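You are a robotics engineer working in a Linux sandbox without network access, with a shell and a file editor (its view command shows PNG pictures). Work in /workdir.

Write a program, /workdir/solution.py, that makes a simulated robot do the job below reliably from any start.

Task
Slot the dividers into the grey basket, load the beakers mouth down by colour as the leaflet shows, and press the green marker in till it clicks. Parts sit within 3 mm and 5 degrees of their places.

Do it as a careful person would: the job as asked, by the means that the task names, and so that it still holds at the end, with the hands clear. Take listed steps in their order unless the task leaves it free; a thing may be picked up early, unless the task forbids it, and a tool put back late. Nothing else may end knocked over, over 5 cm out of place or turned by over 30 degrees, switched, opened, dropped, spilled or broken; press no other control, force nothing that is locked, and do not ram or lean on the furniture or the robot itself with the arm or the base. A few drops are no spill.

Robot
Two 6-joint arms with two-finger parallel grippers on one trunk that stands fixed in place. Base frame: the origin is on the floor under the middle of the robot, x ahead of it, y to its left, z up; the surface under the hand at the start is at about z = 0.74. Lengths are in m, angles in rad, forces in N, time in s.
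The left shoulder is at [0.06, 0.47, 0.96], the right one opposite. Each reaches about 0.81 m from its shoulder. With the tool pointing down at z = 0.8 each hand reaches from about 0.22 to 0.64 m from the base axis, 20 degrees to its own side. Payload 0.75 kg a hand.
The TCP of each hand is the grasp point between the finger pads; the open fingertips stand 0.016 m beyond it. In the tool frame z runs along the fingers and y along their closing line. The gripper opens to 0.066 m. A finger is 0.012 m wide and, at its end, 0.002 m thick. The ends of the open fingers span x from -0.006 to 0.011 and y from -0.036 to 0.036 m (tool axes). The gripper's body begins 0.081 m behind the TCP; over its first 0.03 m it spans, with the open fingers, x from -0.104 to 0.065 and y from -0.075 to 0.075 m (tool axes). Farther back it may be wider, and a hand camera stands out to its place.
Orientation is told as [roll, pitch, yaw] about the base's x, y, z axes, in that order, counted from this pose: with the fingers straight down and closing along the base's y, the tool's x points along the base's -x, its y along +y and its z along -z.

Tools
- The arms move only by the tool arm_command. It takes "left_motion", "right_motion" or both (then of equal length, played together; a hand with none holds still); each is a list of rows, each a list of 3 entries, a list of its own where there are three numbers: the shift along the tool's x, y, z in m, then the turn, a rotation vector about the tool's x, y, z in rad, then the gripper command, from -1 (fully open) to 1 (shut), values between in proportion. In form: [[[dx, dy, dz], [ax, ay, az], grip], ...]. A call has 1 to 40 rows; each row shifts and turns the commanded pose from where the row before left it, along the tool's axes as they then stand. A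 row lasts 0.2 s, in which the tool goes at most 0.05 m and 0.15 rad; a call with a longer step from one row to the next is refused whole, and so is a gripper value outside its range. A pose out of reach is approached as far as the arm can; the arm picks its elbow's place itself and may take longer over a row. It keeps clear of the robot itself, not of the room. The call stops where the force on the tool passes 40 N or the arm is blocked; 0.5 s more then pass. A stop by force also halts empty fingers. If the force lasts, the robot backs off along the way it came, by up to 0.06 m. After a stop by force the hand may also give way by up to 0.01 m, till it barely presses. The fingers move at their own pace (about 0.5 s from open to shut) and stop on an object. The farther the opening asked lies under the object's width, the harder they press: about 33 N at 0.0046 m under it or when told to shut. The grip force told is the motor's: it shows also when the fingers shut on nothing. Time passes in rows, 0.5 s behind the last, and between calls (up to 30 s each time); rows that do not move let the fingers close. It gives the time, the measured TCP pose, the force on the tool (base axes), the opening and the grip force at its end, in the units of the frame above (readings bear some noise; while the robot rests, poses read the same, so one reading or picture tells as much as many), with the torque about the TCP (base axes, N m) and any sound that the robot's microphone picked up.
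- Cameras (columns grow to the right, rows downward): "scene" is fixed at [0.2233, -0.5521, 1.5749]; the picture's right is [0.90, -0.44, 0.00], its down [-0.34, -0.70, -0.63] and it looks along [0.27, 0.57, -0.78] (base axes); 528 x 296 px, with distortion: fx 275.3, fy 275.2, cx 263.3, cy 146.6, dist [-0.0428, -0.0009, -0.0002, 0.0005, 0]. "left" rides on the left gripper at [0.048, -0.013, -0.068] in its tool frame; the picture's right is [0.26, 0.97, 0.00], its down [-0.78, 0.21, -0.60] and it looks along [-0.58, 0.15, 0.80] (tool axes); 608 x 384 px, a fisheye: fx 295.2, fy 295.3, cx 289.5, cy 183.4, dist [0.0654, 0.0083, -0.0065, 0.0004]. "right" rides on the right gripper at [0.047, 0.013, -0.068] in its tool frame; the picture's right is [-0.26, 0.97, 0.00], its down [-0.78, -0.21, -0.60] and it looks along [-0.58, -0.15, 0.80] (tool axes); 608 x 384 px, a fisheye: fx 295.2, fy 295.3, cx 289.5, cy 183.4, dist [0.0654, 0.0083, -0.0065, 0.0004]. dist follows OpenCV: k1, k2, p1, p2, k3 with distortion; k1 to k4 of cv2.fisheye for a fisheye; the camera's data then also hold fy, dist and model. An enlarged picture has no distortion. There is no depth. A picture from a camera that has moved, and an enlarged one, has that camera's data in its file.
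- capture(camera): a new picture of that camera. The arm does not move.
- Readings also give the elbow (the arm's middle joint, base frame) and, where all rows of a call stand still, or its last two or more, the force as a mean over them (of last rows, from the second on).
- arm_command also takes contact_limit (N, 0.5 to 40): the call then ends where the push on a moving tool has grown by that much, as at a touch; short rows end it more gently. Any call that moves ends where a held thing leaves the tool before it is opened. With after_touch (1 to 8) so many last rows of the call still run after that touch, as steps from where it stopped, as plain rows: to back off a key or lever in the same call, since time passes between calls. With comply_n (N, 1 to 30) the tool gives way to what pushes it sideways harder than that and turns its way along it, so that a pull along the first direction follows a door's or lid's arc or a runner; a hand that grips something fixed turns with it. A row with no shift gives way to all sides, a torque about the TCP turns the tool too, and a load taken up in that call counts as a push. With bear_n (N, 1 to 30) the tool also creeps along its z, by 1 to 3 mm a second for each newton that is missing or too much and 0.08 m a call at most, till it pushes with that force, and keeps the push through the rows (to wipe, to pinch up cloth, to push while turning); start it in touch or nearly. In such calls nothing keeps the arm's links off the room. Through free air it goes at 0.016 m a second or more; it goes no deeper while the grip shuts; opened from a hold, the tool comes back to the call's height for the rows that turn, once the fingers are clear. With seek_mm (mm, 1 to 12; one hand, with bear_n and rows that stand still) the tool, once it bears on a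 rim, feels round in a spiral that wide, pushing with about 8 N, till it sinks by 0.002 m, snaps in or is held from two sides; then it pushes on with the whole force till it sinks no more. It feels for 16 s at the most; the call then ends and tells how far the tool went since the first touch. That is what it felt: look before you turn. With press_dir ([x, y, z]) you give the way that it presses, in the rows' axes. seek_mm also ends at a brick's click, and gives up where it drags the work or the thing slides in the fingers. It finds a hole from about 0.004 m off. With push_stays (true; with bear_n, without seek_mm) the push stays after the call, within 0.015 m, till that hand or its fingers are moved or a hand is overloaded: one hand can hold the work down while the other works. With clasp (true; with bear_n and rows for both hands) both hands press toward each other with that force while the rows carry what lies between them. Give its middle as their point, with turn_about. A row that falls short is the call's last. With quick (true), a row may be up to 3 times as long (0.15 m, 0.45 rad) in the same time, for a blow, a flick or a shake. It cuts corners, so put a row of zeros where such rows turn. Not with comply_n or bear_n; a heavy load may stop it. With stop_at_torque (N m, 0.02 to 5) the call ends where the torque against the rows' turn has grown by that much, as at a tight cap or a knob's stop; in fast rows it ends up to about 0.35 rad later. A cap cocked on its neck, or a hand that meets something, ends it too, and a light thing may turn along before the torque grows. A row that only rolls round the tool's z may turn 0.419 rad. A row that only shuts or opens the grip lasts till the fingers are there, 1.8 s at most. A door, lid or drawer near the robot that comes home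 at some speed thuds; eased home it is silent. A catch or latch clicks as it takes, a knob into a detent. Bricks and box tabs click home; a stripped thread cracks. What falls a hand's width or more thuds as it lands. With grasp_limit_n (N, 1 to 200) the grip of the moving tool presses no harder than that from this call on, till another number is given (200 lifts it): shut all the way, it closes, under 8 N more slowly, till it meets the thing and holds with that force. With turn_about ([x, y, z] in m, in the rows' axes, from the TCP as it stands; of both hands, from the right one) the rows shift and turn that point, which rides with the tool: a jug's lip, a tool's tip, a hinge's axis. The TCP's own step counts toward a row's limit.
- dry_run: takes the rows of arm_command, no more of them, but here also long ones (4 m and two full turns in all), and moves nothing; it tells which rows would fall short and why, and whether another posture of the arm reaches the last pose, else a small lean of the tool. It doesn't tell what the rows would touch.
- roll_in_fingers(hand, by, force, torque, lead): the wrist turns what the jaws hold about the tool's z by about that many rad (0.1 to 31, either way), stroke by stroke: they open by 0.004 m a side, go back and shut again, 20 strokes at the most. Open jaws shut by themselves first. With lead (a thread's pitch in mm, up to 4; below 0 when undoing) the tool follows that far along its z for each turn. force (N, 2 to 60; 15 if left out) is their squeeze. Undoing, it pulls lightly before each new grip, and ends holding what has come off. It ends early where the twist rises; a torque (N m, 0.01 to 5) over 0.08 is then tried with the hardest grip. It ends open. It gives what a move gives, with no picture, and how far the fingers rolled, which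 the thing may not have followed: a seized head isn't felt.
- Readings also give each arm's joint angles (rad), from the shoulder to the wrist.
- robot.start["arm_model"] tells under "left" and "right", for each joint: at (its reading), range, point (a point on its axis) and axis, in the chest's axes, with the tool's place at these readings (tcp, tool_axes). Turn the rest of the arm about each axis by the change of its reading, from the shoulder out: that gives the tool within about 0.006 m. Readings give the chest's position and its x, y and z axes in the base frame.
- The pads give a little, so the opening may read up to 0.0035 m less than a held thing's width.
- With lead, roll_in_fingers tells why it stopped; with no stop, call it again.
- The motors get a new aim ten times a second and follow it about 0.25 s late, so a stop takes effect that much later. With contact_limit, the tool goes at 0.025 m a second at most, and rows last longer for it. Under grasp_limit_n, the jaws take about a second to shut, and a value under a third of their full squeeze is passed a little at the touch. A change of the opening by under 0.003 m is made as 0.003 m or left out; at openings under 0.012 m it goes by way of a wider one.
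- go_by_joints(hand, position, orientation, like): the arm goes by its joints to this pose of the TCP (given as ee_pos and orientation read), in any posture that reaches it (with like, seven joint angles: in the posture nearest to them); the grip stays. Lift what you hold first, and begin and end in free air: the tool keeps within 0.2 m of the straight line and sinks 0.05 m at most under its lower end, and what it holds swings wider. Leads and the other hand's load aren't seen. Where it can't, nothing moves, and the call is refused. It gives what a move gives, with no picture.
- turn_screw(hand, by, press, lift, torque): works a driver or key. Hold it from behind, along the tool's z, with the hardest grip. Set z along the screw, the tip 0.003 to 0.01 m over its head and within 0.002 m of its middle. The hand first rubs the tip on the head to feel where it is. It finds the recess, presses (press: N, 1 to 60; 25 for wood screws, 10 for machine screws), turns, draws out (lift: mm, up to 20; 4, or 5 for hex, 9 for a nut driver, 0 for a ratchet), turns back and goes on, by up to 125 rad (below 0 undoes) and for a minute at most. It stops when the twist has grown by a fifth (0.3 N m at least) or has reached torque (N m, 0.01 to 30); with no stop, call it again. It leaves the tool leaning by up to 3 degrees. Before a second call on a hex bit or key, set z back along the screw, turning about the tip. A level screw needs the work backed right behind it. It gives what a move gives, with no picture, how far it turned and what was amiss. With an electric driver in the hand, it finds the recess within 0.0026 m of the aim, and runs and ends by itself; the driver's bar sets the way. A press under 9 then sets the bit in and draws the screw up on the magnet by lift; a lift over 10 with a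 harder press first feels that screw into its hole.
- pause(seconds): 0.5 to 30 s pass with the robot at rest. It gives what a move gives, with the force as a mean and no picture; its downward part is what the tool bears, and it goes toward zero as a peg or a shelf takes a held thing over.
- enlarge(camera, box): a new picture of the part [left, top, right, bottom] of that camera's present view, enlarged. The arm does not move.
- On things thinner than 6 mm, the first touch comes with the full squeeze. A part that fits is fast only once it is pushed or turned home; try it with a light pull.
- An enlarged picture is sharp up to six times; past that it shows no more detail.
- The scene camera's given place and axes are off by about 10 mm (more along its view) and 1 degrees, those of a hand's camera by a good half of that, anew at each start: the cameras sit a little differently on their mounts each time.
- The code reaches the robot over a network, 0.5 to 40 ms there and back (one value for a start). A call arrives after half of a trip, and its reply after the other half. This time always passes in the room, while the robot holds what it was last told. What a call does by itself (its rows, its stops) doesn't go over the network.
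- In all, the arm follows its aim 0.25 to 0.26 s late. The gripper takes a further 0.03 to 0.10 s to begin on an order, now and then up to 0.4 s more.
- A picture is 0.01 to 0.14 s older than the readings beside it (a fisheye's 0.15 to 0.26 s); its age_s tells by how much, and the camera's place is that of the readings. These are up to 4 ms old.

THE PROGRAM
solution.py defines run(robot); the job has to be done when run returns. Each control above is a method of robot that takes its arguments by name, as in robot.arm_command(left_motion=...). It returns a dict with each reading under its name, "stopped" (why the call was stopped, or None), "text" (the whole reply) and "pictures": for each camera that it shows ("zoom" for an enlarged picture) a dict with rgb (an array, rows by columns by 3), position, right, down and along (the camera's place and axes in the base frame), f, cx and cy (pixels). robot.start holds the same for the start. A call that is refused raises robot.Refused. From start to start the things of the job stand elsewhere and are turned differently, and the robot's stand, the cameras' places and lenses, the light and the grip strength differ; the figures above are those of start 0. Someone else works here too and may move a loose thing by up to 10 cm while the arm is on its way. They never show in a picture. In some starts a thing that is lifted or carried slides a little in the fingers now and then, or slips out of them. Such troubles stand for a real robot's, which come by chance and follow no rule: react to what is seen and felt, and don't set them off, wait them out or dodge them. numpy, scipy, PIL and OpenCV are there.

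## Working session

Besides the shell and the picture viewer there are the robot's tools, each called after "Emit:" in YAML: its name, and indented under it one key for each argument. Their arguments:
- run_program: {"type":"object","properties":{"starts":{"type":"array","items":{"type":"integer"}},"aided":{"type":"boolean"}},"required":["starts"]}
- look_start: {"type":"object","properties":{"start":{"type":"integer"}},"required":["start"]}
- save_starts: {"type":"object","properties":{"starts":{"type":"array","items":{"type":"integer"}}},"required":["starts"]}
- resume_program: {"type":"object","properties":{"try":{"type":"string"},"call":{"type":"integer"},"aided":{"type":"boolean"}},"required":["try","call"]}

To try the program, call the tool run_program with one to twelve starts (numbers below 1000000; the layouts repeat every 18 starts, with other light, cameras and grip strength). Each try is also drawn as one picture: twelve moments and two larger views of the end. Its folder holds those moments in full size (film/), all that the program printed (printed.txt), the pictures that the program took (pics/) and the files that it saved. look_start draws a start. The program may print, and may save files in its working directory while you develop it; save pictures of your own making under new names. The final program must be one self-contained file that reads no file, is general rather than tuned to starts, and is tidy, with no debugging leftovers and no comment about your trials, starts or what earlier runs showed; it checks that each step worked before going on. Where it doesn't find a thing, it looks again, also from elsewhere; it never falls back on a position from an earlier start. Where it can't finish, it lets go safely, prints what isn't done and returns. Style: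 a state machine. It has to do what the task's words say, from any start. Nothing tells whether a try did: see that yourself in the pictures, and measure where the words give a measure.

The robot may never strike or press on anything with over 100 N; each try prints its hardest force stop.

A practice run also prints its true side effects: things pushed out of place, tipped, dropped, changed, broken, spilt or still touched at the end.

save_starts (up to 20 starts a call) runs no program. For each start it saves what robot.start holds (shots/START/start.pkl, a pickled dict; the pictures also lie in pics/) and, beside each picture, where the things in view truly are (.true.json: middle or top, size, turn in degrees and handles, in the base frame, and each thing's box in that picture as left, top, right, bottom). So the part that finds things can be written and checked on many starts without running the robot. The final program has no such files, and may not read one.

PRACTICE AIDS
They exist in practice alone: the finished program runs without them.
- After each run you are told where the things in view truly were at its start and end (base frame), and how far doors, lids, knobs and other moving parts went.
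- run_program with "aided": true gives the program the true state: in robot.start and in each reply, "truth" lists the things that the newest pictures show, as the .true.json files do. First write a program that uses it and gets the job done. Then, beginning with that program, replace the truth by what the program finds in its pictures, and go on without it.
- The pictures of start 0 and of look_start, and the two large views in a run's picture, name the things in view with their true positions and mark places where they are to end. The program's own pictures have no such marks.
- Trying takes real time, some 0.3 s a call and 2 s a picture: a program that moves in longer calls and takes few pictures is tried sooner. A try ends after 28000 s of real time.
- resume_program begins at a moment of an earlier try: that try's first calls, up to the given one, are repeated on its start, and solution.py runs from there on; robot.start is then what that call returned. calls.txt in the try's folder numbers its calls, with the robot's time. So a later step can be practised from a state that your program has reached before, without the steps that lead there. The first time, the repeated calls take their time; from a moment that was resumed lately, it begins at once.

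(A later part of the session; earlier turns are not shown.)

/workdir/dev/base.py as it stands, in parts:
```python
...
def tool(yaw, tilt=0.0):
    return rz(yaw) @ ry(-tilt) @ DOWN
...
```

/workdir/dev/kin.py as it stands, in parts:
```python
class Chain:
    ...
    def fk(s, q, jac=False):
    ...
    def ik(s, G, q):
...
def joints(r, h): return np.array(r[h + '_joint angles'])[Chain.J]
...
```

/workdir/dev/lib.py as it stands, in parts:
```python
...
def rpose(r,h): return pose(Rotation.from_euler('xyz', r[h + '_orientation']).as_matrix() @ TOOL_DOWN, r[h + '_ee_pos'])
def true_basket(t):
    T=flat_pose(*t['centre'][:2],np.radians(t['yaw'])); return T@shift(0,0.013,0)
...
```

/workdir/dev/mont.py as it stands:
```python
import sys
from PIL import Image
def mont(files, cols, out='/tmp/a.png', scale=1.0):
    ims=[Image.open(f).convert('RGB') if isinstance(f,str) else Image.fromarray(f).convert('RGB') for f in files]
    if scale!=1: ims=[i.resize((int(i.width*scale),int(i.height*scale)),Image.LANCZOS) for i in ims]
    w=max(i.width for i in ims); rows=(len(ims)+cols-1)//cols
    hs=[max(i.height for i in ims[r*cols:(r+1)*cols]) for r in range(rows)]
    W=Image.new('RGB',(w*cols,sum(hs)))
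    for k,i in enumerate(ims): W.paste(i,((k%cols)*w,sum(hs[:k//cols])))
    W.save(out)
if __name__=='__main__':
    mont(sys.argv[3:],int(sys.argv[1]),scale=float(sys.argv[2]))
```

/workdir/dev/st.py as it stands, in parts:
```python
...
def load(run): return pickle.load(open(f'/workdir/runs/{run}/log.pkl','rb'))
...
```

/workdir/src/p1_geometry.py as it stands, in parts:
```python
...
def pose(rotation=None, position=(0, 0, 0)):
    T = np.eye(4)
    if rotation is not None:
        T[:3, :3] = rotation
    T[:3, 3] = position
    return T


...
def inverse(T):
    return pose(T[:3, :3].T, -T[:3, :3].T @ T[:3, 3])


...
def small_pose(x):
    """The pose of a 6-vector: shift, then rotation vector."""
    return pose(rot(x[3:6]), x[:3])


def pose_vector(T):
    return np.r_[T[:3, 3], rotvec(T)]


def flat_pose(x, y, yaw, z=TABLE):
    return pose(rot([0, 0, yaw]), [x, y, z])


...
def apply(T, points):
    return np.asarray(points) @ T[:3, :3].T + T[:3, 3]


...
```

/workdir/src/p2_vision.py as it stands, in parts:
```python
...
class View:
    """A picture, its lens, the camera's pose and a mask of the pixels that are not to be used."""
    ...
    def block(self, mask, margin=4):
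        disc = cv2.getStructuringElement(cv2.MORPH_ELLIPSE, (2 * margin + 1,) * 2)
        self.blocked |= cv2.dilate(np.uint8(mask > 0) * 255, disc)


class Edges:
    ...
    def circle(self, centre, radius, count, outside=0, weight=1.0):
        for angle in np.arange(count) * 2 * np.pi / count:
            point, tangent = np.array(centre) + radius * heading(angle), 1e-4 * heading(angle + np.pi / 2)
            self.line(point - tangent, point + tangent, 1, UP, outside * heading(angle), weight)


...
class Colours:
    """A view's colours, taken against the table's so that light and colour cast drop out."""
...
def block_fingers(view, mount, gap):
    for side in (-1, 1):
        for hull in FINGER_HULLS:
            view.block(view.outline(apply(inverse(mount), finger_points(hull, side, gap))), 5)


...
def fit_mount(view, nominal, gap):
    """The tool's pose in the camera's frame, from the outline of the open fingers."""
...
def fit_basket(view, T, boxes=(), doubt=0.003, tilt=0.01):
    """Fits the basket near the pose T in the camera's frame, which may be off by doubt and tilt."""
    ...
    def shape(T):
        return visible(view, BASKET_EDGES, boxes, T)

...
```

```bash
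cd /workdir && cat dev/lib.py dev/base.py dev/kin.py dev/t_basket.py dev/e3.py
```

```text
import sys, pickle, glob, time
sys.path.insert(0,'/workdir/dev')
for _f in sorted(glob.glob('/workdir/src/p*.py')): exec(compile(open(_f).read(), _f, 'exec'))
from mont import mont
np.set_printoptions(precision=2,suppress=True,linewidth=170)
def load(run): return pickle.load(open(glob.glob(f'/workdir/runs/{run}/log.pkl')[0],'rb'))
def rpose(r,h): return pose(Rotation.from_euler('xyz', r[h + '_orientation']).as_matrix() @ TOOL_DOWN, r[h + '_ee_pos'])
def true_basket(t):
    T=flat_pose(*t['centre'][:2],np.radians(t['yaw'])); return T@shift(0,0.013,0)
def draw(view, edges, T, im=None, col=(0,255,0), s=1):
    if im is None:
        im=view.rgb.copy(); im[view.blocked>0]=im[view.blocked>0]*0.7+np.array([40,0,40])
        if s!=1: im=cv2.resize(im,None,fx=s,fy=s,interpolation=cv2.INTER_CUBIC)
    uv=view.project(apply(T,edges.point))
    for u in uv[view.inside(uv,1)]:
        u=np.round((u+0.5)*s-0.5).astype(int); im[u[1],u[0]]=col
        if s>1: im[u[1]:u[1]+2,u[0]:u[0]+2]=col
    return im
import pickle
import numpy as np
from scipy.spatial.transform import Rotation as Rot

DOWN = np.diag([-1.0, 1.0, -1.0])
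def pose(R, p):
    T = np.eye(4); T[:3, :3] = R; T[:3, 3] = p
    return T
def inv(T):
    return pose(T[:3, :3].T, -T[:3, :3].T @ T[:3, 3])
def rv(v): return Rot.from_rotvec(v).as_matrix()
def vr(R): return Rot.from_matrix(R).as_rotvec()
def rz(a): return rv([0, 0, a])
def ry(a): return rv([0, a, 0])
def rx(a): return rv([a, 0, 0])
def tool(yaw, tilt=0.0):
    return rz(yaw) @ ry(-tilt) @ DOWN
def read_pose(r, h):
    return pose(Rot.from_euler('xyz', r[h + '_orientation']).as_matrix() @ DOWN, r[h + '_ee_pos'])
LOG = []
class Arm:
    def __init__(s, robot, h):
        s.robot, s.h = robot, h
        s.r = robot.start
        s.T = read_pose(s.r, h)
        s.C = s.T.copy()
        s.C[:3,:3] = DOWN
        s.grip = -1
    def rows(s, G, step=0.03, turn=0.1):
        D = inv(s.C) @ G
        w = vr(D[:3, :3])
        n = int(max(1, np.ceil(np.linalg.norm(D[:3, 3]) / step), np.ceil(np.linalg.norm(w) / turn)))
        rows = []
        for i in range(n):
            rows.append([(rv(w * i / n).T @ D[:3, 3] / n).tolist(), (w / n).tolist(), s.grip])
        return rows
    def send(s, rows, tag='', **kw):
        s.r = s.robot.arm_command(**{s.h + '_motion': rows}, **kw)
        s.T = read_pose(s.r, s.h)
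        E = inv(s.C) @ s.T
        LOG.append(('move', s.h, tag, s.C.copy(), {k: v for k, v in s.r.items() if k != 'pictures'}))
        if tag!="zero": print(tag, s.h, 't', s.r['clock'], 'pos', np.round(s.T[:3, 3], 4), 'err mm', np.round((s.T[:3, 3] - s.C[:3, 3]) * 1e3, 1), 'deg', np.round(np.degrees(vr(s.T[:3,:3] @ s.C[:3,:3].T)), 2),
              'F', s.r[s.h + '_ft_force'], 'gap', s.r[s.h + '_finger_gap'], s.r['stopped'], s.r.get('sound',''))
        return s.r
    def go(s, G, step=0.03, turn=0.1, tag='', **kw):
        rows = s.rows(G, step, turn)
        s.C = G.copy()
        for i in range(0, len(rows), 40):
            s.send(rows[i:i + 40], tag, **kw)
        return s.r
    def set_grip(s, g, **kw):
        s.grip = g
        return s.send([[[0, 0, 0], [0, 0, 0], g]], 'grip', **kw)
def things(r, name):
    return [t for t in r['truth'] if name in t['name']]
def shot(robot, arm, box=None, tag='', cam=None):
    cam = cam or arm.h
    r = robot.capture(camera=cam) if box is None else robot.enlarge(camera=cam, box=[int(b) for b in box])
    p = list(r['pictures'].values())[0]
    LOG.append(('pic', cam, tag, dict(p), {k: v for k, v in arm.r.items() if k != 'pictures'}, r.get('truth')))
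    return p
def save():
    pickle.dump(LOG, open('log.pkl', 'wb'))
CAM = {'left': (np.array([0.048, -0.013, -0.068]), np.array([[0.26, 0.97, 0], [-0.78, 0.21, -0.6], [-0.58, 0.15, 0.8]]).T),
       'right': (np.array([0.047, 0.013, -0.068]), np.array([[-0.26, 0.97, 0], [-0.78, -0.21, -0.6], [-0.58, -0.15, 0.8]]).T)}
def fish(p, X):
    d = np.asarray(X) - p['position']
    x, y, z = d @ p['right'], d @ p['down'], d @ p['along']
    r = np.hypot(x, y); th = np.arctan2(r, z)
    k = p['dist']; td = th * (1 + k[0] * th**2 + k[1] * th**4 + k[2] * th**6 + k[3] * th**8)
    return np.array([p['cx'] + p['f'] * td * x / r, p['cy'] + p['fy'] * td * y / r])
class Chain:
    J = [0, 1, 3, 4, 5, 6]
    def __init__(s, m, chest):
        s.at = np.array(m['at'])[s.J]
        s.range = np.array(m['range'])[s.J]
        s.point = np.array(m['point'])[s.J] + chest
        s.axis = np.array(m['axis'])[s.J]
        s.axis /= np.linalg.norm(s.axis, axis=1)[:, None]
        s.home = pose(Rot.from_matrix(np.array(m['tool_axes']).T).as_matrix(), np.array(m['tcp']) + chest)
    def fk(s, q, jac=False):
        T = np.eye(4); A = []; P = []
        for a, p, d in zip(s.axis, s.point, q - s.at):
            A.append(T[:3, :3] @ a); P.append(T[:3, :3] @ p + T[:3, 3])
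            R = rv(a * d)
            T = T @ pose(R, p - R @ p)
        T = T @ s.home
        if not jac: return T
        A = np.array(A)
        return T, np.vstack([np.cross(A, T[:3, 3] - np.array(P)).T, A.T])
    def ik(s, G, q):
        q = q.copy()
        for _ in range(30):
            T, J = s.fk(q, True)
            e = np.r_[G[:3, 3] - T[:3, 3], vr(G[:3, :3] @ T[:3, :3].T)]
            if np.abs(e).max() < 1e-6: break
            d = np.linalg.solve(J.T @ J + 1e-6 * np.eye(6), J.T @ e)
            q += d / max(1, np.abs(d).max() / 0.3)
        return q
def joints(r, h): return np.array(r[h + '_joint angles'])[Chain.J]
def stitch(robot, arm, box, n, tag, cam=None):
    l, t, r, b = box
    w = (r - l) / n[0]; h = (b - t) / n[1]
    for j in range(n[1]):
        for i in range(n[0]):
            shot(robot, arm, [l + i * w, t + j * h, l + (i + 1) * w, t + (j + 1) * h], tag, cam)
def swing(arm, yaw0, yaw1, tilt0, tilt1, P, tag=''):
    n = int(np.ceil(abs(yaw1 - yaw0) / 1.5)) or 1
    P0 = arm.C[:3, 3].copy()
    for i in range(1, n + 1):
        f = i / n
        arm.go(pose(tool(yaw0 + f * (yaw1 - yaw0), tilt0 + f * (tilt1 - tilt0)), P0 + f * (np.array(P) - P0)), tag=tag)
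    arm.send([[[0, 0, 0], [0, 0, 0], arm.grip]], 'zero')
from lib import *
out=[];ims=[]
for s in (12,17,26,34):
    log=load(f'006_start{s}'); start=log[-1][1]; B=true_basket([t for t in start['truth'] if 'basket' in t['name']][0])
    for h in ('left','right'):
        e=[e for e in log if e[0]=='pic' and e[2]=='fing' and e[1]==h][0]
        f=fit_mount(View(e[3]),CAMERA_MOUNT[h],e[4][h+'_finger_gap']); M=inverse(f.T)
        print(s,h,'mount',f.match,pose_vector(inverse(CAMERA_MOUNT[h])@M)*([1e3]*3+[57.3]*3))
        C=np.eye(4)
        for k,e in enumerate([e for e in log if e[0]=='pic' and e[2]=='view' and e[1]==h]):
            v=View(e[3]); tool=v.pose@inverse(CAMERA_MOUNT[h]); v.pose=tool@M; block_fingers(v,M,0.066)
            col=Colours(v); t0=time.time()
            if k==0:
                c=basket_candidates(v,col); print('cands',np.array(c),B[:2,3],yaw_of(B)%(np.pi/2))
                v.block(col.vivid>0.5,2)
                fits=[fit_basket(v,inverse(v.pose)@flat_pose(c[0][0],c[0][1],c[0][2]+j*np.pi/2),doubt=0.024,tilt=0.05) for j in range(4)]
                print([round(f.match,2) for f in fits]); f=max(fits,key=lambda f:f.match)
            else:
                v.block(col.vivid>0.5,2)
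                f=fit_basket(v,inverse(v.pose)@C@B,doubt=0.011,tilt=0.015)
            W=v.pose@f.T
            if f.match>0.55: C=W@inverse(B)
            out.append(dict(s=s,h=h,k=k,fit=(f.T,f.information,f.match,f.count),tool=tool,M=M,B=B,r=e[4],model=start['arm_model'][h]))
            if s in (12,26) or f.match<0.6: print(k,'%.2f %d %.1fs'%(f.match,f.count,time.time()-t0),(W[:3,3]-B[:3,3])*1e3,np.degrees(rotvec(W@inverse(B))))
            if s==12 and k in (0,3,6): ims.append(draw(v,visible(v,BASKET_EDGES,BASKET_BOXES,f.T),f.T))
pickle.dump(out,open('/tmp/kin.pkl','wb')); mont(ims,3)
import sys, io
def run(robot):
    out = sys.stdout; sys.stdout = io.StringIO()
    try: work(robot)
    finally:
        open('moves.txt', 'w').write(sys.stdout.getvalue()); sys.stdout = out
        LOG.append(('start', {k: v for k, v in robot.start.items() if k != 'pictures'}))
        save()
def work(robot):
    A = {h: Arm(robot, h) for h in ('left', 'right')}
    c = np.array(things(robot.start, 'basket')[0]['centre'])
    rng = np.random.default_rng(int(c[0] * 1000))
    for h, sg in (('left', 1), ('right', -1)):
        a = A[h]
        swing(a, 0, 0, 0, 1.0, [0.5, 0.47 * sg, 1.08])
        for g in (-1, -0.6, -0.2, 0.4, 1):
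            a.set_grip(g); a.send([[[0, 0, 0], [0, 0, 0], g]], 'zero')
            shot(robot, a, tag='fing')
        a.set_grip(-1)
        swing(a, 0, 0, 1.0, 0, [0.35, 0.47 * sg, 1.0])
    for h, sg in (('left', 1), ('right', -1)):
        a = A[h]; sh = np.array([0.06, 0.47 * sg])
        az = np.arctan2(*(c[:2] - sh)[::-1]); D = np.linalg.norm(c[:2] - sh)
        y0 = t0 = 0
        for k in range(14):
            rel = 0 if k < 2 else rng.uniform(-1.6, 1.6) if k % 2 else rng.uniform(-0.3, 0.3)
            tilt = 0 if k < 1 else rng.uniform(-0.1, 0.55)
            z = 1.04 if k < 1 else rng.uniform(0.87, 0.97)
            yaw = az + rel
            d = np.array([np.cos(yaw), np.sin(yaw)])
            P = c[:2] - d * (z - 0.76) * np.tan(0.45 + tilt * 0.8) * 0.8 + rng.uniform(-0.03, 0.03, 2)
            wr = P - d * 0.2 * np.sin(tilt) - sh; wz = z + 0.2 * np.cos(tilt) - 0.96
            lim = np.sqrt(0.585**2 - wz**2); n = np.linalg.norm(wr)
            if n > lim: P = P - wr * (1 - lim / n)
            swing(a, y0, yaw, t0, tilt, [*P, z], f'v{k}'); y0, t0 = yaw, tilt
            shot(robot, a, tag='view')
        swing(a, y0, az, t0, 0, [*(sh + 0.45 * np.array([np.cos(az), np.sin(az)])), 1.0])
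        swing(a, az, 0, 0, 0, [0.35, 0.47 * sg, 1.0])
    L, R = A['left'], A['right']
    swing(L, 0, 0, 0, 0, [0.42, 0.13, 0.93])
    swing(R, 0, 1.57, 0, 0.9, [0.42, -0.10, 1.0])
    shot(robot, R, [190, 20, 410, 240], 'grip')
    swing(L, 0, 1.57, 0, 0, [0.42, 0.13, 0.93])
    shot(robot, R, [190, 20, 410, 240], 'grip')
```

View /workdir/start0/pics/000_scene.png

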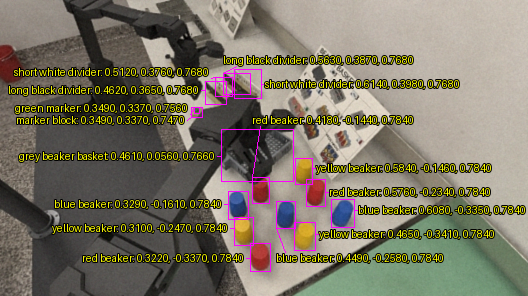

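```bash
cd /workdir && cat dev/mont.py dev/st.py && ls runs/005_start13 runs/005_start13/pics | head -70 && python3 -c "
import json
d=json.load(open('shots/0/pics/000_scene.true.json'))
print(type(d))
for t in (d if isinstance(d,list) else d.get('things',d)): print(t)
" | cut -c1-260
```

```text
import sys
from PIL import Image
def mont(files, cols, out='/tmp/a.png', scale=1.0):
    ims=[Image.open(f).convert('RGB') if isinstance(f,str) else Image.fromarray(f).convert('RGB') for f in files]
    if scale!=1: ims=[i.resize((int(i.width*scale),int(i.height*scale)),Image.LANCZOS) for i in ims]
    w=max(i.width for i in ims); rows=(len(ims)+cols-1)//cols
    hs=[max(i.height for i in ims[r*cols:(r+1)*cols]) for r in range(rows)]
    W=Image.new('RGB',(w*cols,sum(hs)))
    for k,i in enumerate(ims): W.paste(i,((k%cols)*w,sum(hs[:k//cols])))
    W.save(out)
if __name__=='__main__':
    mont(sys.argv[3:],int(sys.argv[1]),scale=float(sys.argv[2]))
import pickle, numpy as np, cv2
def load(run): return pickle.load(open(f'/workdir/runs/{run}/log.pkl','rb'))
def pics(log, tag): return [e[3] for e in log if e[0]=='pic' and e[2]==tag]
def stitched(ps, f=None):
    f = f or min(p['f'] for p in ps)
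    lo=np.min([[-p['cx']/p['f'],-p['cy']/p['f']] for p in ps],0); hi=np.max([[(p['rgb'].shape[1]-p['cx'])/p['f'],(p['rgb'].shape[0]-p['cy'])/p['f']] for p in ps],0)
    W,H=((hi-lo)*f).astype(int); cx,cy=-lo*f
    out=np.zeros((H,W,3),np.uint8)
    for p in sorted(ps,key=lambda p:p['f']):
        s=f/p['f']; M=np.array([[s,0,cx-s*p['cx']],[0,s,cy-s*p['cy']]])
        im=cv2.warpAffine(p['rgb'],M,(W,H),flags=cv2.INTER_CUBIC); m=cv2.warpAffine(np.ones(p['rgb'].shape[:2],np.float32),M,(W,H))>0.999
        m=cv2.erode(m.astype(np.uint8),np.ones((3,3)))>0
        out[m]=im[m]
    q=dict(ps[0]); q.update(rgb=out,f=f,cx=cx,cy=cy)
    return q
runs/005_start13:
calls.txt
film
film.png
log.pkl
pics
printed.txt
solution.py

runs/005_start13/pics:
000_left.json
000_left.png
000_right.json
000_right.png
000_scene.json
000_scene.png
005_left.json
005_left.png
006_zoom.json
006_zoom.png
007_zoom.json
007_zoom.png
008_zoom.json
008_zoom.png
009_zoom.json
009_zoom.png
010_zoom.json
010_zoom.png
011_zoom.json
011_zoom.png
012_zoom.json
012_zoom.png
013_zoom.json
013_zoom.png
014_zoom.json
014_zoom.png
017_left.json
017_left.png
018_zoom.json
018_zoom.png
019_zoom.json
019_zoom.png
020_zoom.json
020_zoom.png
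021_zoom.json
021_zoom.png
022_zoom.json
022_zoom.png
023_zoom.json
023_zoom.png
024_zoom.json
024_zoom.png
025_zoom.json
025_zoom.png
026_zoom.json
026_zoom.png
030_left.json
030_left.png
031_zoom.json
031_zoom.png
032_zoom.json
032_zoom.png
033_zoom.json
033_zoom.png
034_zoom.json
034_zoom.png
035_zoom.json
035_zoom.png
036_zoom.json
036_zoom.png
<class 'dict'>
{'name': 'grey beaker basket', 'centre': [0.461, 0.056, 0.766], 'size': [0.235, 0.246, 0.052], 'yaw': -72.0, 'tilt': 0, 'foot_top_z': [0.74, 0.792], 'box': [221, 129, 293, 181]}
{'name': 'long black divider', 'centre': [0.462, 0.365, 0.768], 'size': [0.219, 0.004, 0.044], 'yaw': -78.0, 'tilt': 0, 'foot_top_z': [0.746, 0.79], 'box': [205, 81, 226, 104]}
{'name': 'short white divider', 'centre': [0.512, 0.376, 0.768], 'size': [0.204, 0.004, 0.044], 'yaw': 102.0, 'tilt': 180, 'foot_top_z': [0.746, 0.79], 'box': [215, 77, 232, 96]}
{'name': 'long black divider', 'centre': [0.563, 0.387, 0.768], 'size': [0.219, 0.004, 0.044], 'yaw': -78.0, 'tilt': 0, 'foot_top_z': [0.746, 0.79], 'box': [223, 73, 250, 94]}
{'name': 'short white divider', 'centre': [0.614, 0.398, 0.768], 'size': [0.204, 0.004, 0.044], 'yaw': 102.0, 'tilt': 180, 'foot_top_z': [0.746, 0.79], 'box': [234, 69, 261, 98]}
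{'name': 'blue beaker', 'centre': [0.329, -0.161, 0.784], 'size': [0.057, 0.057, 0.088], 'yaw': 108.0, 'tilt': 180, 'foot_top_z': [0.74, 0.828], 'box': [228, 191, 248, 219]}
{'name': 'blue beaker', 'centre': [0.449, -0.258, 0.784], 'size': [0.057, 0.057, 0.088], 'yaw': 92.0, 'tilt': 180, 'foot_top_z': [0.74, 0.828], 'box': [276, 201, 295, 228]}
{'name': 'blue beaker', 'centre': [0.608, -0.335, 0.784], 'size': [0.057, 0.057, 0.088], 'yaw': 83.0, 'tilt': 180, 'foot_top_z': [0.74, 0.828], 'box': [331, 199, 354, 227]}
{'name': 'yellow beaker', 'centre': [0.31, -0.247, 0.784], 'size': [0.057, 0.057, 0.088], 'yaw': 84.0, 'tilt': 180, 'foot_top_z': [0.74, 0.828], 'box': [234, 217, 253, 245]}
{'name': 'yellow beaker', 'centre': [0.465, -0.341, 0.784], 'size': [0.057, 0.057, 0.088], 'yaw': 103.0, 'tilt': 180, 'foot_top_z': [0.74, 0.828], 'box': [294, 222, 315, 250]}
{'name': 'yellow beaker', 'centre': [0.584, -0.146, 0.784], 'size': [0.057, 0.057, 0.088], 'yaw': 106.0, 'tilt': 180, 'foot_top_z': [0.74, 0.828], 'box': [295, 158, 312, 184]}
{'name': 'red beaker', 'centre': [0.322, -0.337, 0.784], 'size': [0.057, 0.057, 0.088], 'yaw': 83.0, 'tilt': 180, 'foot_top_z': [0.74, 0.828], 'box': [250, 243, 270, 271]}
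{'name': 'red beaker', 'centre': [0.418, -0.144, 0.784], 'size': [0.057, 0.057, 0.088], 'yaw': 76.0, 'tilt': 180, 'foot_top_z': [0.74, 0.828], 'box': [252, 177, 269, 203]}
{'name': 'red beaker', 'centre': [0.576, -0.234, 0.784], 'size': [0.057, 0.057, 0.088], 'yaw': 90.0, 'tilt': 180, 'foot_top_z': [0.74, 0.828], 'box': [306, 179, 325, 206]}
{'name': 'green marker', 'centre': [0.349, 0.337, 0.756], 'size': [0.022, 0.022, 0.025], 'yaw': -118.0, 'tilt': 0, 'foot_top_z': [0.744, 0.769], 'box': [194, 107, 199, 113]}
{'name': 'marker block', 'centre': [0.349, 0.337, 0.747], 'size': [0.044, 0.044, 0.014], 'yaw': -118.0, 'tilt': 0, 'foot_top_z': [0.74, 0.754], 'box': [191, 107, 202, 117]}
```

```bash
cd /workdir && cat > dev/lay.py <<'E'
from lib import *
import json
def truth_of(s):
    T={}
    for cam in ('scene','left','right'):
        for t in (lambda d:d if isinstance(d,list) else d['things'])(json.load(open(f'/workdir/shots/{s}/pics/000_{cam}.true.json'))):
            T[(t['name'],tuple(t['centre']))]=t
    return list(T.values())
if __name__=='__main__':
  ims=[]
  for s in range(18):
    im=np.full((200,330,3),255,np.uint8); k=260
    P=lambda p:(int(175-p[1]*k),int(215-p[0]*k))
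    for sg in (1,-1):
        cv2.circle(im,P((0.06,0.47*sg)),int(0.6*k),(200,200,200),1); cv2.circle(im,P((0.06,0.47*sg)),int(0.665*k),(230,200,200),1)
    for t in truth_of(s):
        n=t['name']; c=t['centre']
        col=(255,0,0) if 'red' in n else (0,0,255) if 'blue' in n else (220,180,0) if 'yellow' in n else (0,160,0) if 'green' in n else (0,0,0) if 'black' in n else (140,140,140)
        if n.endswith('beaker'): cv2.circle(im,P(c),int(0.0285*k),col,-1); continue
        T=flat_pose(c[0],c[1],np.radians(t['yaw'])); a,b=np.array(t['size'][:2])/2
        cv2.polylines(im,[np.int32([P(p) for p in apply(T,[[a,b,0],[a,-b,0],[-a,-b,0],[-a,b,0]])])],True,col,1)
        if 'basket' in n: cv2.circle(im,P(apply(T,[0,-0.11,0])),3,(0,160,0),-1)
    cv2.putText(im,str(s),(3,15),0,0.5,(0,0,0)); ims.append(im)
  mont(ims,4)
E
cd dev && python3 lay.py
```

```text
(no output)
```

View /tmp/a.png

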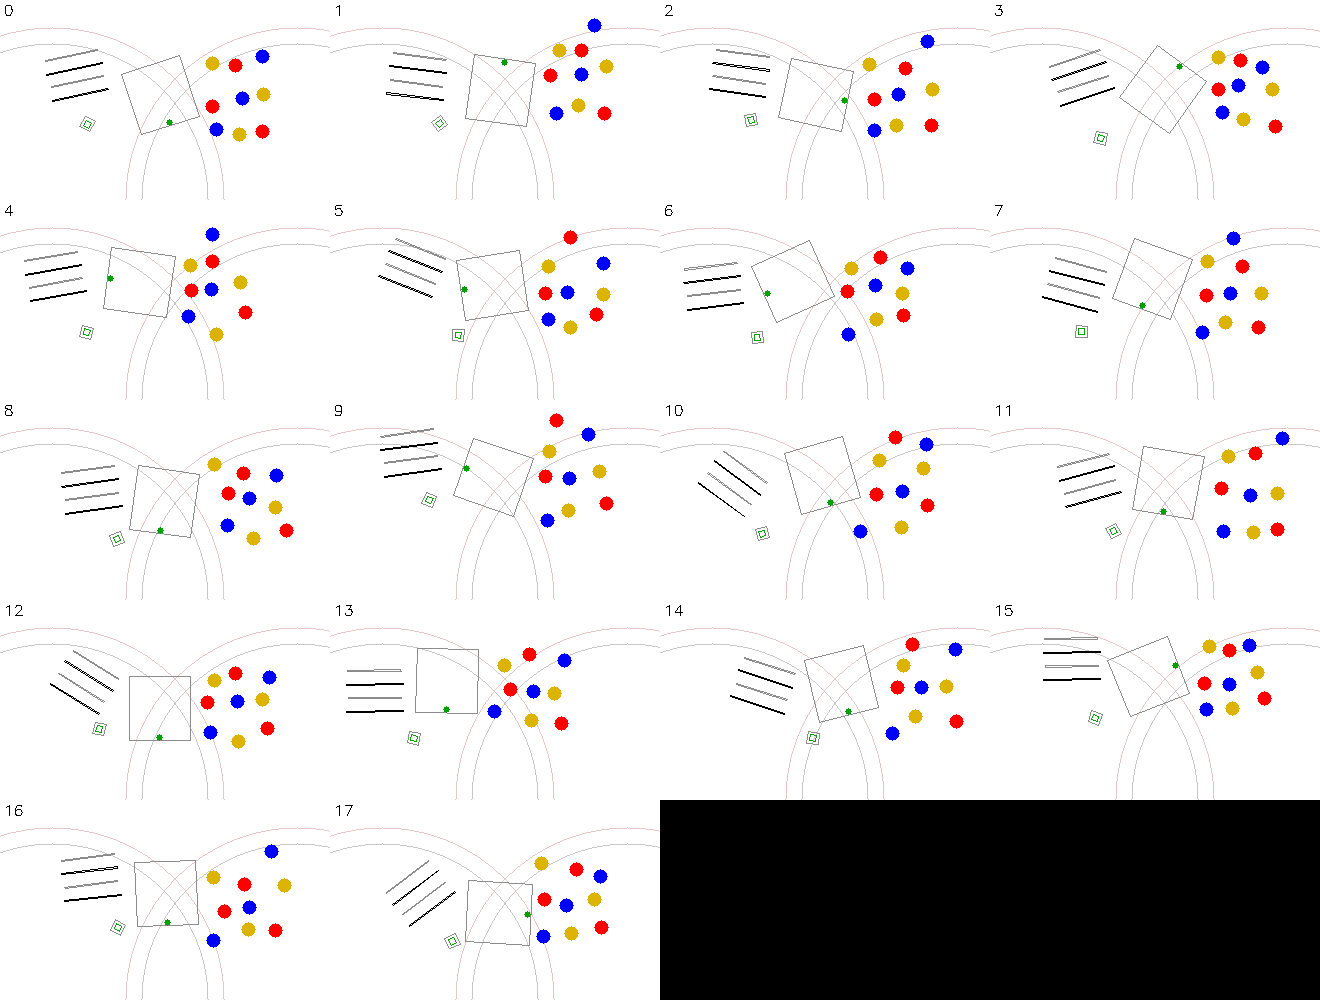

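```bash
cd /workdir/dev && cat > t_kin.py <<'E'
from lib import *
out=[]
for s in (12,17,26,34):
    log=load(f'006_start{s}'); start=log[-1][1]; B=true_basket([t for t in start['truth'] if 'basket' in t['name']][0])
    for h in ('left','right'):
        e=[e for e in log if e[0]=='pic' and e[2]=='fing' and e[1]==h][0]
        f=fit_mount(View(e[3]),CAMERA_MOUNT[h],e[4][h+'_finger_gap']); M=inverse(f.T)
        C=np.eye(4); ms=[]
        for k,e in enumerate([e for e in log if e[0]=='pic' and e[2]=='view' and e[1]==h]):
            v=View(e[3]); tool=v.pose@inverse(CAMERA_MOUNT[h]); v.pose=tool@M; block_fingers(v,M,0.066)
            col=Colours(v); v.block(col.vivid>0.5,2)
            f=fit_basket(v,inverse(v.pose)@C@B,doubt=0.011,tilt=0.015)
            if f.match<0.7:
                f=max([f]+[fit_basket(v,inverse(v.pose)@c@B,doubt=0.03,tilt=0.05) for c in (C,np.eye(4))],key=lambda f:f.match)
            W=v.pose@f.T
            if f.match>0.65: C=W@inverse(B)
            ms.append(f.match)
            out.append(dict(s=s,h=h,k=k,fit=(f.T,f.information,f.match,f.count),tool=tool,M=M,B=B,r=e[4],model=start['arm_model'][h]))
        print(s,h,np.array(ms))
pickle.dump(out,open('/workdir/dev/kin.pkl','wb'))
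print(start['arm_model']['left'])
E
time python3 t_kin.py
```

```text
12 left [0.88 0.89 0.84 0.82 0.87 0.91 0.86 0.78 0.92 0.82 0.9  0.41 0.93 0.85]
12 right [0.82 0.85 0.78 0.85 0.73 0.86 0.87 0.84 0.82 0.81 0.85 0.89 0.79 0.74]
17 left [0.84 0.85 0.84 0.85 0.85 0.91 0.93 0.88 0.84 0.82 0.83 0.88 0.82 0.89]
17 right [0.83 0.86 0.83 0.88 0.86 0.52 0.76 0.81 0.86 0.86 0.82 0.81 0.89 0.44]
26 left [0.85 0.85 0.84 0.36 0.83 0.83 0.84 0.47 0.84 0.9  0.81 0.41 0.78 0.32]
26 right [0.67 0.89 0.76 0.91 0.77 0.87 0.91 0.84 0.84 0.87 0.9  0.91 0.85 0.89]
34 left [0.88 0.82 0.86 0.92 0.93 0.85 0.93 0.86 0.86 0.89 0.85 0.52 0.88 0.9 ]
34 right [0.8  0.82 0.85 0.84 0.77 0.83 0.82 0.88 0.88 0.88 0.85 0.83 0.73 0.83]
{'at': [0.96237, 0.55414, 0.0, 0.99152, -0.00157, 1.60884, 0.9622], 'range': [[-3.05433, 3.05433], [-1.81514, 1.22173], [0.0, 0.0], [0.03491, 3.10669], [-3.05433, 3.05433], [-1.8326, 2.19911], [-3.05433, 3.05433]], 'point': [[0.06, 0.47, -0.048], [0.06, 0.47, 0.0], [0.06, 0.47, 0.0], [0.1792, 0.2989, 0.2238], [0.2935, 0.1348, 0.2288], [0.3506, 0.0528, 0.2313], [0.35, 0.054, 0.1265]], 'axis': [[0.0, 0.0, -1.0], [0.8205, 0.5716, 0.0], [0.0, 0.0, 0.0], [0.8205, 0.5716, 0.0], [-0.5714, 0.8203, -0.025], [0.8205, 0.5716, 0.0015], [0.0062, -0.0116, 0.9999]], 'slides': [False, False, False, False, False, False, False], 'tcp': [0.3494, 0.0551, 0.0315], 'tool_axes': [[-1.0, -0.0007, 0.0054], [-0.0007, 0.9999, 0.0116], [-0.0054, 0.0116, -0.9999]]}
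real	0m39.812s
user	0m39.804s
sys	0m0.590s
```

```bash
cd /workdir/dev && cat > t_kin2.py <<'E'
from lib import *
from scipy.optimize import least_squares
import kin
kin.np=np; kin.pose=pose; kin.Rot=Rotation; kin.rv=rot; kin.vr=rotvec
D=[d for d in pickle.load(open('kin.pkl','rb')) if d['fit'][2]>0.65]
def torques(ch,q):
    T,J=ch.fk(q,True)
    # joint points and axes
    P=[];A=[];X=np.eye(4)
    for a,p,d in zip(ch.axis,ch.point,q-ch.at):
        A.append(X[:3,:3]@a);P.append(apply(X,p));R=rot(a*d);X=X@pose(R,p-R@p)
    ms=[(0.8,P[1]+0.7*(P[2]-P[1]),1),(0.7,P[2]+0.6*(P[4]-P[2]),2),(0.9,apply(T,[-0.01,0,-0.11]),5)]
    return np.array([sum(A[j]@np.cross(c-P[j],[0,0,-9.81*m]) for m,c,l in ms if l>=j) for j in range(6)])
for d in D:
    ch=kin.Chain(d['model'],np.array([0,0,0.96])); d['q']=kin.joints(d['r'],d['h']); d['J']=ch.fk(d['q'],True)[1]; d['tau']=torques(ch,d['q'])
def ad(T):
    R=T[:3,:3];p=T[:3,3];S=np.array([[0,-p[2],p[1]],[p[2],0,-p[0]],[-p[1],p[0],0]]);return np.block([[R,S@R],[np.zeros((3,3)),R]])
def solve(G,feat,show=False):
    def pred(x,d):
        dq=x[12:18]+ (feat(d)@x[18:] if len(x)>18 else 0)
        e=d['J']@dq; T=d['tool']; Tt=pose(rot(e[3:])@T[:3,:3],T[:3,3]+e[:3])
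        return Tt@small_pose(x[6:12])@d['M'], d['B']@small_pose(x[:6])
    nf=feat(G[0]).shape[1] if feat else 0
    sig=np.r_[[0.001]*2,0.0005,0.002,0.002,0.006,[0.001]*3,[0.01]*3,[0.03]*6,[0.03]*nf]
    def err(x,d):
        C,B=pred(x,d); return pose_vector(inverse(d['fit'][0])@inverse(C)@B)
    def res(x):
        return np.r_[np.concatenate([err(x,d)/np.r_[[0.0005]*3,[0.002]*3] for d in G]),x/sig]
    r=least_squares(res,np.zeros(len(sig)),x_scale=sig)
    E=np.array([err(r.x,d) for d in G]); return r.x,E
def F(*js):
    def f(d):
        m=np.zeros((6,len(js)))
        for i,j in enumerate(js): m[j,i]=d['tau'][j]
        return m
    return f
def FS(d):
    return np.hstack([F(1,2,3,4)(d),np.diag(np.tanh(d['tau']/0.05))[:,[3,4]]])
if __name__=='__main__':
  for s in (12,17,26,34):
    for h in ('left','right'):
        G=[d for d in D if d['s']==s and d['h']==h]
        for name,f in (('off',None),('comp',F(1,2,3,4)),('sign',FS)):
            x,E=solve(G,f)
            print(s,h[0],name,'rms mm',E[:,:3].std(0)*1e3,'deg',np.degrees(E[:,3:].std(0)),'dq',np.degrees(x[12:]),'mnt',x[6:9]*1e3,np.degrees(x[9:12]))
E
time python3 t_kin2.py
```

```text
12 l off rms mm [0.2  0.21 0.22] deg [0.1  0.05 0.02] dq [ 1.13  0.44 -0.42 -3.25 -0.47 -0.62] mnt [ 0.44 -0.53 -0.77] [-0.05 -0.15  0.05]
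12 l comp rms mm [0.19 0.2  0.21] deg [0.1  0.06 0.02] dq [ 1.11  0.45 -0.53 -3.23 -0.44 -0.59  0.    0.01  0.11  0.15] mnt [ 0.43 -0.61 -0.59] [-0.06 -0.17  0.09]
12 l sign rms mm [0.19 0.2  0.21] deg [0.1  0.06 0.01] dq [ 1.11  0.45 -0.49 -3.23 -0.44 -0.6   0.    0.    0.32  0.13 -0.04  0.01] mnt [ 0.43 -0.61 -0.6 ] [-0.06 -0.17  0.09]
12 r off rms mm [0.27 0.2  0.3 ] deg [0.05 0.07 0.03] dq [-0.66 -0.08 -0.5   2.23  0.49 -0.47] mnt [ 0.72  0.24 -0.23] [-0.1  -0.26 -0.03]
12 r comp rms mm [0.26 0.2  0.26] deg [0.05 0.08 0.03] dq [-0.66 -0.42 -0.29  2.23  0.47 -0.42  0.02 -0.    0.02 -0.03] mnt [0.79 0.2  0.09] [-0.1  -0.25 -0.09]
12 r sign rms mm [0.25 0.22 0.27] deg [0.05 0.07 0.03] dq [-0.67 -0.4  -0.16  2.23  0.38 -0.43  0.02 -0.03  0.11 -0.15  0.01  0.13] mnt [0.72 0.28 0.07] [-0.12 -0.28 -0.09]
17 l off rms mm [0.18 0.17 0.25] deg [0.06 0.07 0.05] dq [-1.03  0.23 -0.3   2.33  1.13 -0.02] mnt [ 0.56 -0.1  -0.63] [-0.05 -0.25  0.01]
17 l comp rms mm [0.13 0.18 0.24] deg [0.05 0.06 0.06] dq [-1.04  0.31 -0.6   2.33  1.12 -0.08 -0.    0.04 -0.41  0.11] mnt [ 0.71 -0.09 -0.51] [-0.04 -0.21 -0.03]
17 l sign rms mm [0.13 0.18 0.24] deg [0.05 0.06 0.06] dq [-1.04  0.32 -0.59  2.33  1.11 -0.08 -0.    0.04 -0.26  0.08 -0.02  0.02] mnt [ 0.7  -0.09 -0.52] [-0.04 -0.21 -0.03]
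17 r off rms mm [0.19 0.25 0.29] deg [0.07 0.07 0.05] dq [-0.9  -0.28  0.42  2.75 -0.95 -1.38] mnt [ 0.84  0.38 -1.12] [-0.05 -0.18 -0.17]
17 r comp rms mm [0.17 0.21 0.14] deg [0.06 0.07 0.06] dq [-0.9  -0.75  0.38  2.72 -0.97 -1.38  0.04  0.02 -0.13  0.46] mnt [ 1.25  0.43 -0.53] [-0.06 -0.15 -0.17]
17 r sign rms mm [0.14 0.19 0.14] deg [0.06 0.07 0.05] dq [-0.9  -0.77  0.39  2.73 -0.91 -1.39  0.05  0.02  0.02  0.58 -0.02 -0.08] mnt [ 1.21  0.39 -0.54] [-0.05 -0.17 -0.17]
26 l off rms mm [0.14 0.13 0.34] deg [0.06 0.06 0.03] dq [-0.92  0.05 -0.35  2.78  1.03 -1.74] mnt [ 0.63 -0.05  0.02] [ 0.16 -0.19  0.22]
26 l comp rms mm [0.14 0.1  0.3 ] deg [0.06 0.06 0.03] dq [-0.91 -0.17  0.4   2.75  1.04 -1.71  0.02 -0.17  0.15 -0.16] mnt [ 0.57 -0.08  0.07] [ 0.2  -0.19  0.21]
26 l sign rms mm [0.14 0.09 0.31] deg [0.05 0.06 0.02] dq [-0.92 -0.17  0.45  2.73  1.05 -1.72  0.02 -0.18  0.22 -0.13 -0.05 -0.08] mnt [ 0.75 -0.16  0.08] [ 0.22 -0.12  0.21]
26 r off rms mm [2.97 0.72 0.51] deg [0.1  0.11 0.1 ] dq [ 0.2   0.43  0.35 -1.89  0.16 -1.86] mnt [-0.15  0.49 -1.38] [-0.2  -0.3  -0.03]
26 r comp rms mm [2.77 0.76 0.58] deg [0.11 0.13 0.09] dq [ 0.2   0.7  -5.12 -1.9   0.3  -1.86 -0.02  1.34  0.33 -0.2 ] mnt [-0.39  0.41 -1.43] [-0.21 -0.36 -0.02]
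26 r sign rms mm [2.57 0.7  0.67] deg [0.08 0.18 0.08] dq [ 0.24  0.6  -6.94 -1.88  0.49 -1.75  0.01  1.75 -0.98  0.71  0.12 -0.38] mnt [ 0.14  0.47 -1.37] [-0.19 -0.21  0.  ]
34 l off rms mm [0.19 0.18 0.34] deg [0.1  0.09 0.04] dq [ 0.7   0.09 -0.05 -1.15 -1.17  0.71] mnt [ 0.56 -0.13 -0.32] [ 0.04 -0.1  -0.1 ]
34 l comp rms mm [0.18 0.17 0.3 ] deg [0.1  0.09 0.04] dq [ 0.7  -0.12 -0.11 -1.14 -1.11  0.71  0.02  0.01  0.07  0.29] mnt [ 0.62 -0.08  0.12] [ 0.04 -0.12 -0.08]
34 l sign rms mm [0.16 0.12 0.31] deg [0.09 0.09 0.04] dq [ 0.69 -0.13 -0.13 -1.14 -1.12  0.71  0.02  0.02  0.21  0.31 -0.07 -0.05] mnt [ 0.72 -0.11  0.08] [ 0.05 -0.09 -0.08]
34 r off rms mm [0.28 0.19 0.27] deg [0.13 0.08 0.05] dq [ 0.94  0.23 -0.54 -2.21 -0.04 -2.27] mnt [0.6  0.61 0.23] [-0.04 -0.25 -0.31]
34 r comp rms mm [0.3  0.19 0.21] deg [0.12 0.07 0.05] dq [ 0.93  0.38 -0.02 -2.2  -0.02 -2.3  -0.01 -0.14  0.03 -0.17] mnt [0.58 0.57 0.  ] [-0.04 -0.26 -0.29]
34 r sign rms mm [0.29 0.17 0.22] deg [0.12 0.07 0.05] dq [ 0.94  0.4  -0.07 -2.18 -0.03 -2.25 -0.01 -0.14  0.22 -0.18 -0.08  0.01] mnt [0.73 0.65 0.04] [-0.03 -0.22 -0.28]
real	0m4.496s
user	0m4.543s
sys	0m0.095s
```

```bash
cd /workdir/dev && cat > t_fric.py <<'E'
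from lib import *
import kin
kin.np=np; kin.pose=pose; kin.Rot=Rotation; kin.rv=rot; kin.vr=rotvec
from t_kin2 import torques
import matplotlib; matplotlib.use('Agg'); import matplotlib.pyplot as plt
E
python3 -c "import matplotlib" ; cat > t_fric.py <<'E'
from lib import *
import kin
kin.np=np; kin.pose=pose; kin.Rot=Rotation; kin.rv=rot; kin.vr=rotvec
from t_kin2 import torques
for s in (12,17,26,34):
    log=load(f'006_start{s}'); start=log[-1][1]
    for h in ('left','right'):
        ch=kin.Chain(start['arm_model'][h],np.array(start['chest position']))
        prev=kin.joints(start,h); rows=[];mis=[]
        for e in log:
            if e[0]!='move' or e[1]!=h or e[2]!='zero': continue
            r=e[4]; q=kin.joints(r,h); T=rpose(r,h); mis.append(pose_vector(inverse(ch.fk(q))@T))
            qr=ch.ik(T,q); qc=ch.ik(e[3],q)
            rows.append(np.r_[np.degrees(qc-qr),np.degrees(q-prev),torques(ch,q)]); prev=q
        rows=np.array(rows); print(s,h,'fk mismatch',np.mean(mis,0)*([1e3]*3+[57.3]*3),np.std(mis,0)*([1e3]*3+[57.3]*3))
        if s==12 and h=='left': print(rows[:,:16])
        print('   pos',np.array([np.median(rows[rows[:,6+j]>3,j]) for j in range(6)]),'neg',np.array([np.median(rows[rows[:,6+j]<-3,j]) for j in range(6)]))
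E
python3 t_fric.py 2>&1 | grep -v Warn
```

```text
12 left fk mismatch [ 0.03  0.05  0.04  0.01 -0.01  0.02] [0.34 0.29 0.36 0.04 0.07 0.06]
[[   0.45    0.43    1.01   -2.17   -1.68    2.07  -60.73  -30.42   53.63    2.29  -81.07  -62.4     0.      4.06    4.49   -0.01]
 [   0.45    0.47    0.81   -2.19   -1.53    2.09    0.      0.      0.      0.      0.      0.      0.      4.06    4.49   -0.01]
 [   0.56    0.44    0.8    -2.56   -1.55    2.78    0.      0.      0.11    0.      0.     -0.34    0.      4.06    4.49   -0.01]
 [   0.5     0.37    0.79   -1.17   -1.44    0.91    0.      0.      0.06   -1.09   -0.11    1.55    0.      4.06    4.49   -0.01]
 [   0.54    0.38    0.69   -2.73   -1.39    2.72    0.      0.      0.      1.32    0.     -1.55    0.      4.06    4.49   -0.01]
 [   0.6     0.35    0.75   -1.6    -1.51    1.34    0.      0.      0.     -1.2    -0.11    1.43    0.      4.06    4.49   -0.01]
 [   0.48    0.45    0.28   -0.29   -1.13    0.42    0.      2.92   -4.58   -1.03   59.19    0.69    0.      3.78    3.88   -0.  ]
 [   0.41    0.59   -0.4    -0.07   -0.47    0.18   51.74   25.78  -38.67   -0.17   12.89    2.12    0.      6.7     3.97    0.  ]
 [   0.27    0.44   -0.51    0.04   -0.5     0.21    1.78   17.19  -10.94    0.17   -0.86    1.49    0.      8.22    3.87    0.  ]
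 [  -0.     -0.51    0.33    0.62   -1.14   -0.69  -14.09  -33.8    62.22   17.53  -61.71  -33.23    0.      4.61    3.67   -0.11]
 [   0.21    0.95   -0.54    0.34   -0.63   -0.32    7.62    3.32   -7.79  -12.43    8.59   18.05    0.      5.08    3.78   -0.05]
 [   0.33    0.44   -0.31   -0.22   -0.75    0.21    2.75   22.57  -39.82   -4.87   38.79    4.07    0.      7.55    3.91   -0.02]
 [   0.16    0.35   -0.23   -0.02   -0.72    0.38    7.1     5.73   -8.59   -1.89    3.72   50.31    0.      8.07    3.91    0.08]
 [  -0.13   -1.11    0.53    0.39   -1.36   -0.4    -6.7   -16.79   36.33    0.69  -32.49  -41.08    0.      6.23    3.68    0.01]
 [  -0.18   -0.37    0.6     0.97   -1.36   -1.     -9.4   -21.83   22.06   15.47   -9.11  -32.43    0.      3.93    3.78   -0.13]
 [   0.2     0.75   -0.96    0.04   -0.25   -0.04    9.8    42.8   -56.15  -14.9    37.3    26.3     0.      8.32    3.81   -0.01]
 [   0.15   -0.23   -0.83   -0.11   -0.13    0.37   15.01   -2.01   -7.33   -9.51    8.88   92.7     0.      8.2     3.86    0.22]
 [   0.06   -1.28    0.13   -0.     -0.59   -0.08  -16.21   -6.88   12.09    9.91   -5.27 -105.08    0.      7.62    3.88   -0.03]
 [  -0.      0.59   -0.65    0.2    -0.38   -0.05  -21.49   15.3   -15.7    23.72    7.45  -91.21    0.      8.7     3.7    -0.39]
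 [   0.31    0.67   -0.63   -0.18   -0.31    0.24   22.23  -11.8    17.53  -24.29  -16.39  116.48    0.      7.9     3.84    0.02]
 [  -0.13   -0.93    0.71    0.84   -1.33   -0.77   -8.94  -24.69   36.9    16.67  -30.31  -43.77    0.      5.33    3.76   -0.15]
 [   0.25    0.68   -0.42   -0.11   -0.54    0.08    8.82   14.9   -39.3   -16.27   45.72   35.52    0.      7.09    3.96   -0.  ]
 [   0.4    -0.86    0.7    -0.51   -0.82    0.8   -49.9   -28.48   36.67    0.4    -7.39   -0.63    0.      3.91    3.86   -0.01]
 [   0.27    0.68   -0.55   -0.28   -0.43    0.21   43.49   40.05  -41.48   -0.23    0.69   43.77    0.      8.08    3.87    0.05]
 [   0.2     0.28    0.02   -0.14   -0.87    0.4     0.11    0.34   -0.52   -0.17    0.23   89.95    0.      7.98    3.74    0.06]]
   pos [ 0.23  0.59  0.57  0.62 -0.54  0.21] neg [-0.   -0.68 -0.51 -0.11 -1.24 -0.4 ]
12 right fk mismatch [ 0.04  0.1  -0.02 -0.    0.01 -0.02] [0.34 0.32 0.34 0.06 0.08 0.05]
   pos [ 0.09  0.49  0.47  0.29 -0.51  0.28] neg [-0.21 -1.4  -0.16 -0.07 -0.89 -0.22]
17 left fk mismatch [ 0.01 -0.08 -0.1  -0.    0.01 -0.  ] [0.33 0.32 0.38 0.07 0.07 0.06]
   pos [ 0.09  0.75  0.85 -0.21 -0.58  0.31] neg [-0.08 -1.29 -0.06  0.03 -1.27 -0.04]
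17 right fk mismatch [-0.    0.02 -0.08  0.    0.01  0.  ] [0.31 0.26 0.29 0.06 0.07 0.06]
   pos [ 0.06  0.45  0.58  0.4  -0.53  0.28] neg [-0.19 -1.12 -0.2   0.22 -0.79 -0.18]
26 left fk mismatch [-0.08  0.16  0.1  -0.02  0.    0.  ] [0.34 0.28 0.34 0.05 0.06 0.05]
   pos [ 0.19  0.07  0.67 -0.04 -0.72  0.4 ] neg [-0.04 -1.4   0.09 -0.37 -1.18 -0.2 ]
26 right fk mismatch [-0.05 -0.09  0.13  0.02  0.02  0.  ] [0.27 0.28 0.29 0.05 0.05 0.05]
   pos [ 0.12 -0.07  0.59  0.08 -0.7   0.39] neg [-0.16 -1.55  0.35 -0.1  -0.86 -0.05]
34 left fk mismatch [-0.16  0.03 -0.11  0.01  0.01 -0.01] [0.29 0.27 0.3  0.05 0.05 0.06]
   pos [ 0.12  0.31  1.07  0.08 -0.68  0.18] neg [ 0.   -1.48  0.27 -0.1  -1.41 -0.28]
34 right fk mismatch [-0.06 -0.06 -0.02  0.   -0.01  0.  ] [0.36 0.23 0.41 0.05 0.06 0.05]
   pos [ 0.18 -0.16  0.72  0.16 -0.85  0.22] neg [-0.14 -2.07  0.46 -0.18 -0.88 -0.21]Traceback (most recent call last):
  File "<string>", line 1, in <module>
    import matplotlib
ModuleNotFoundError: No module named 'matplotlib'
```

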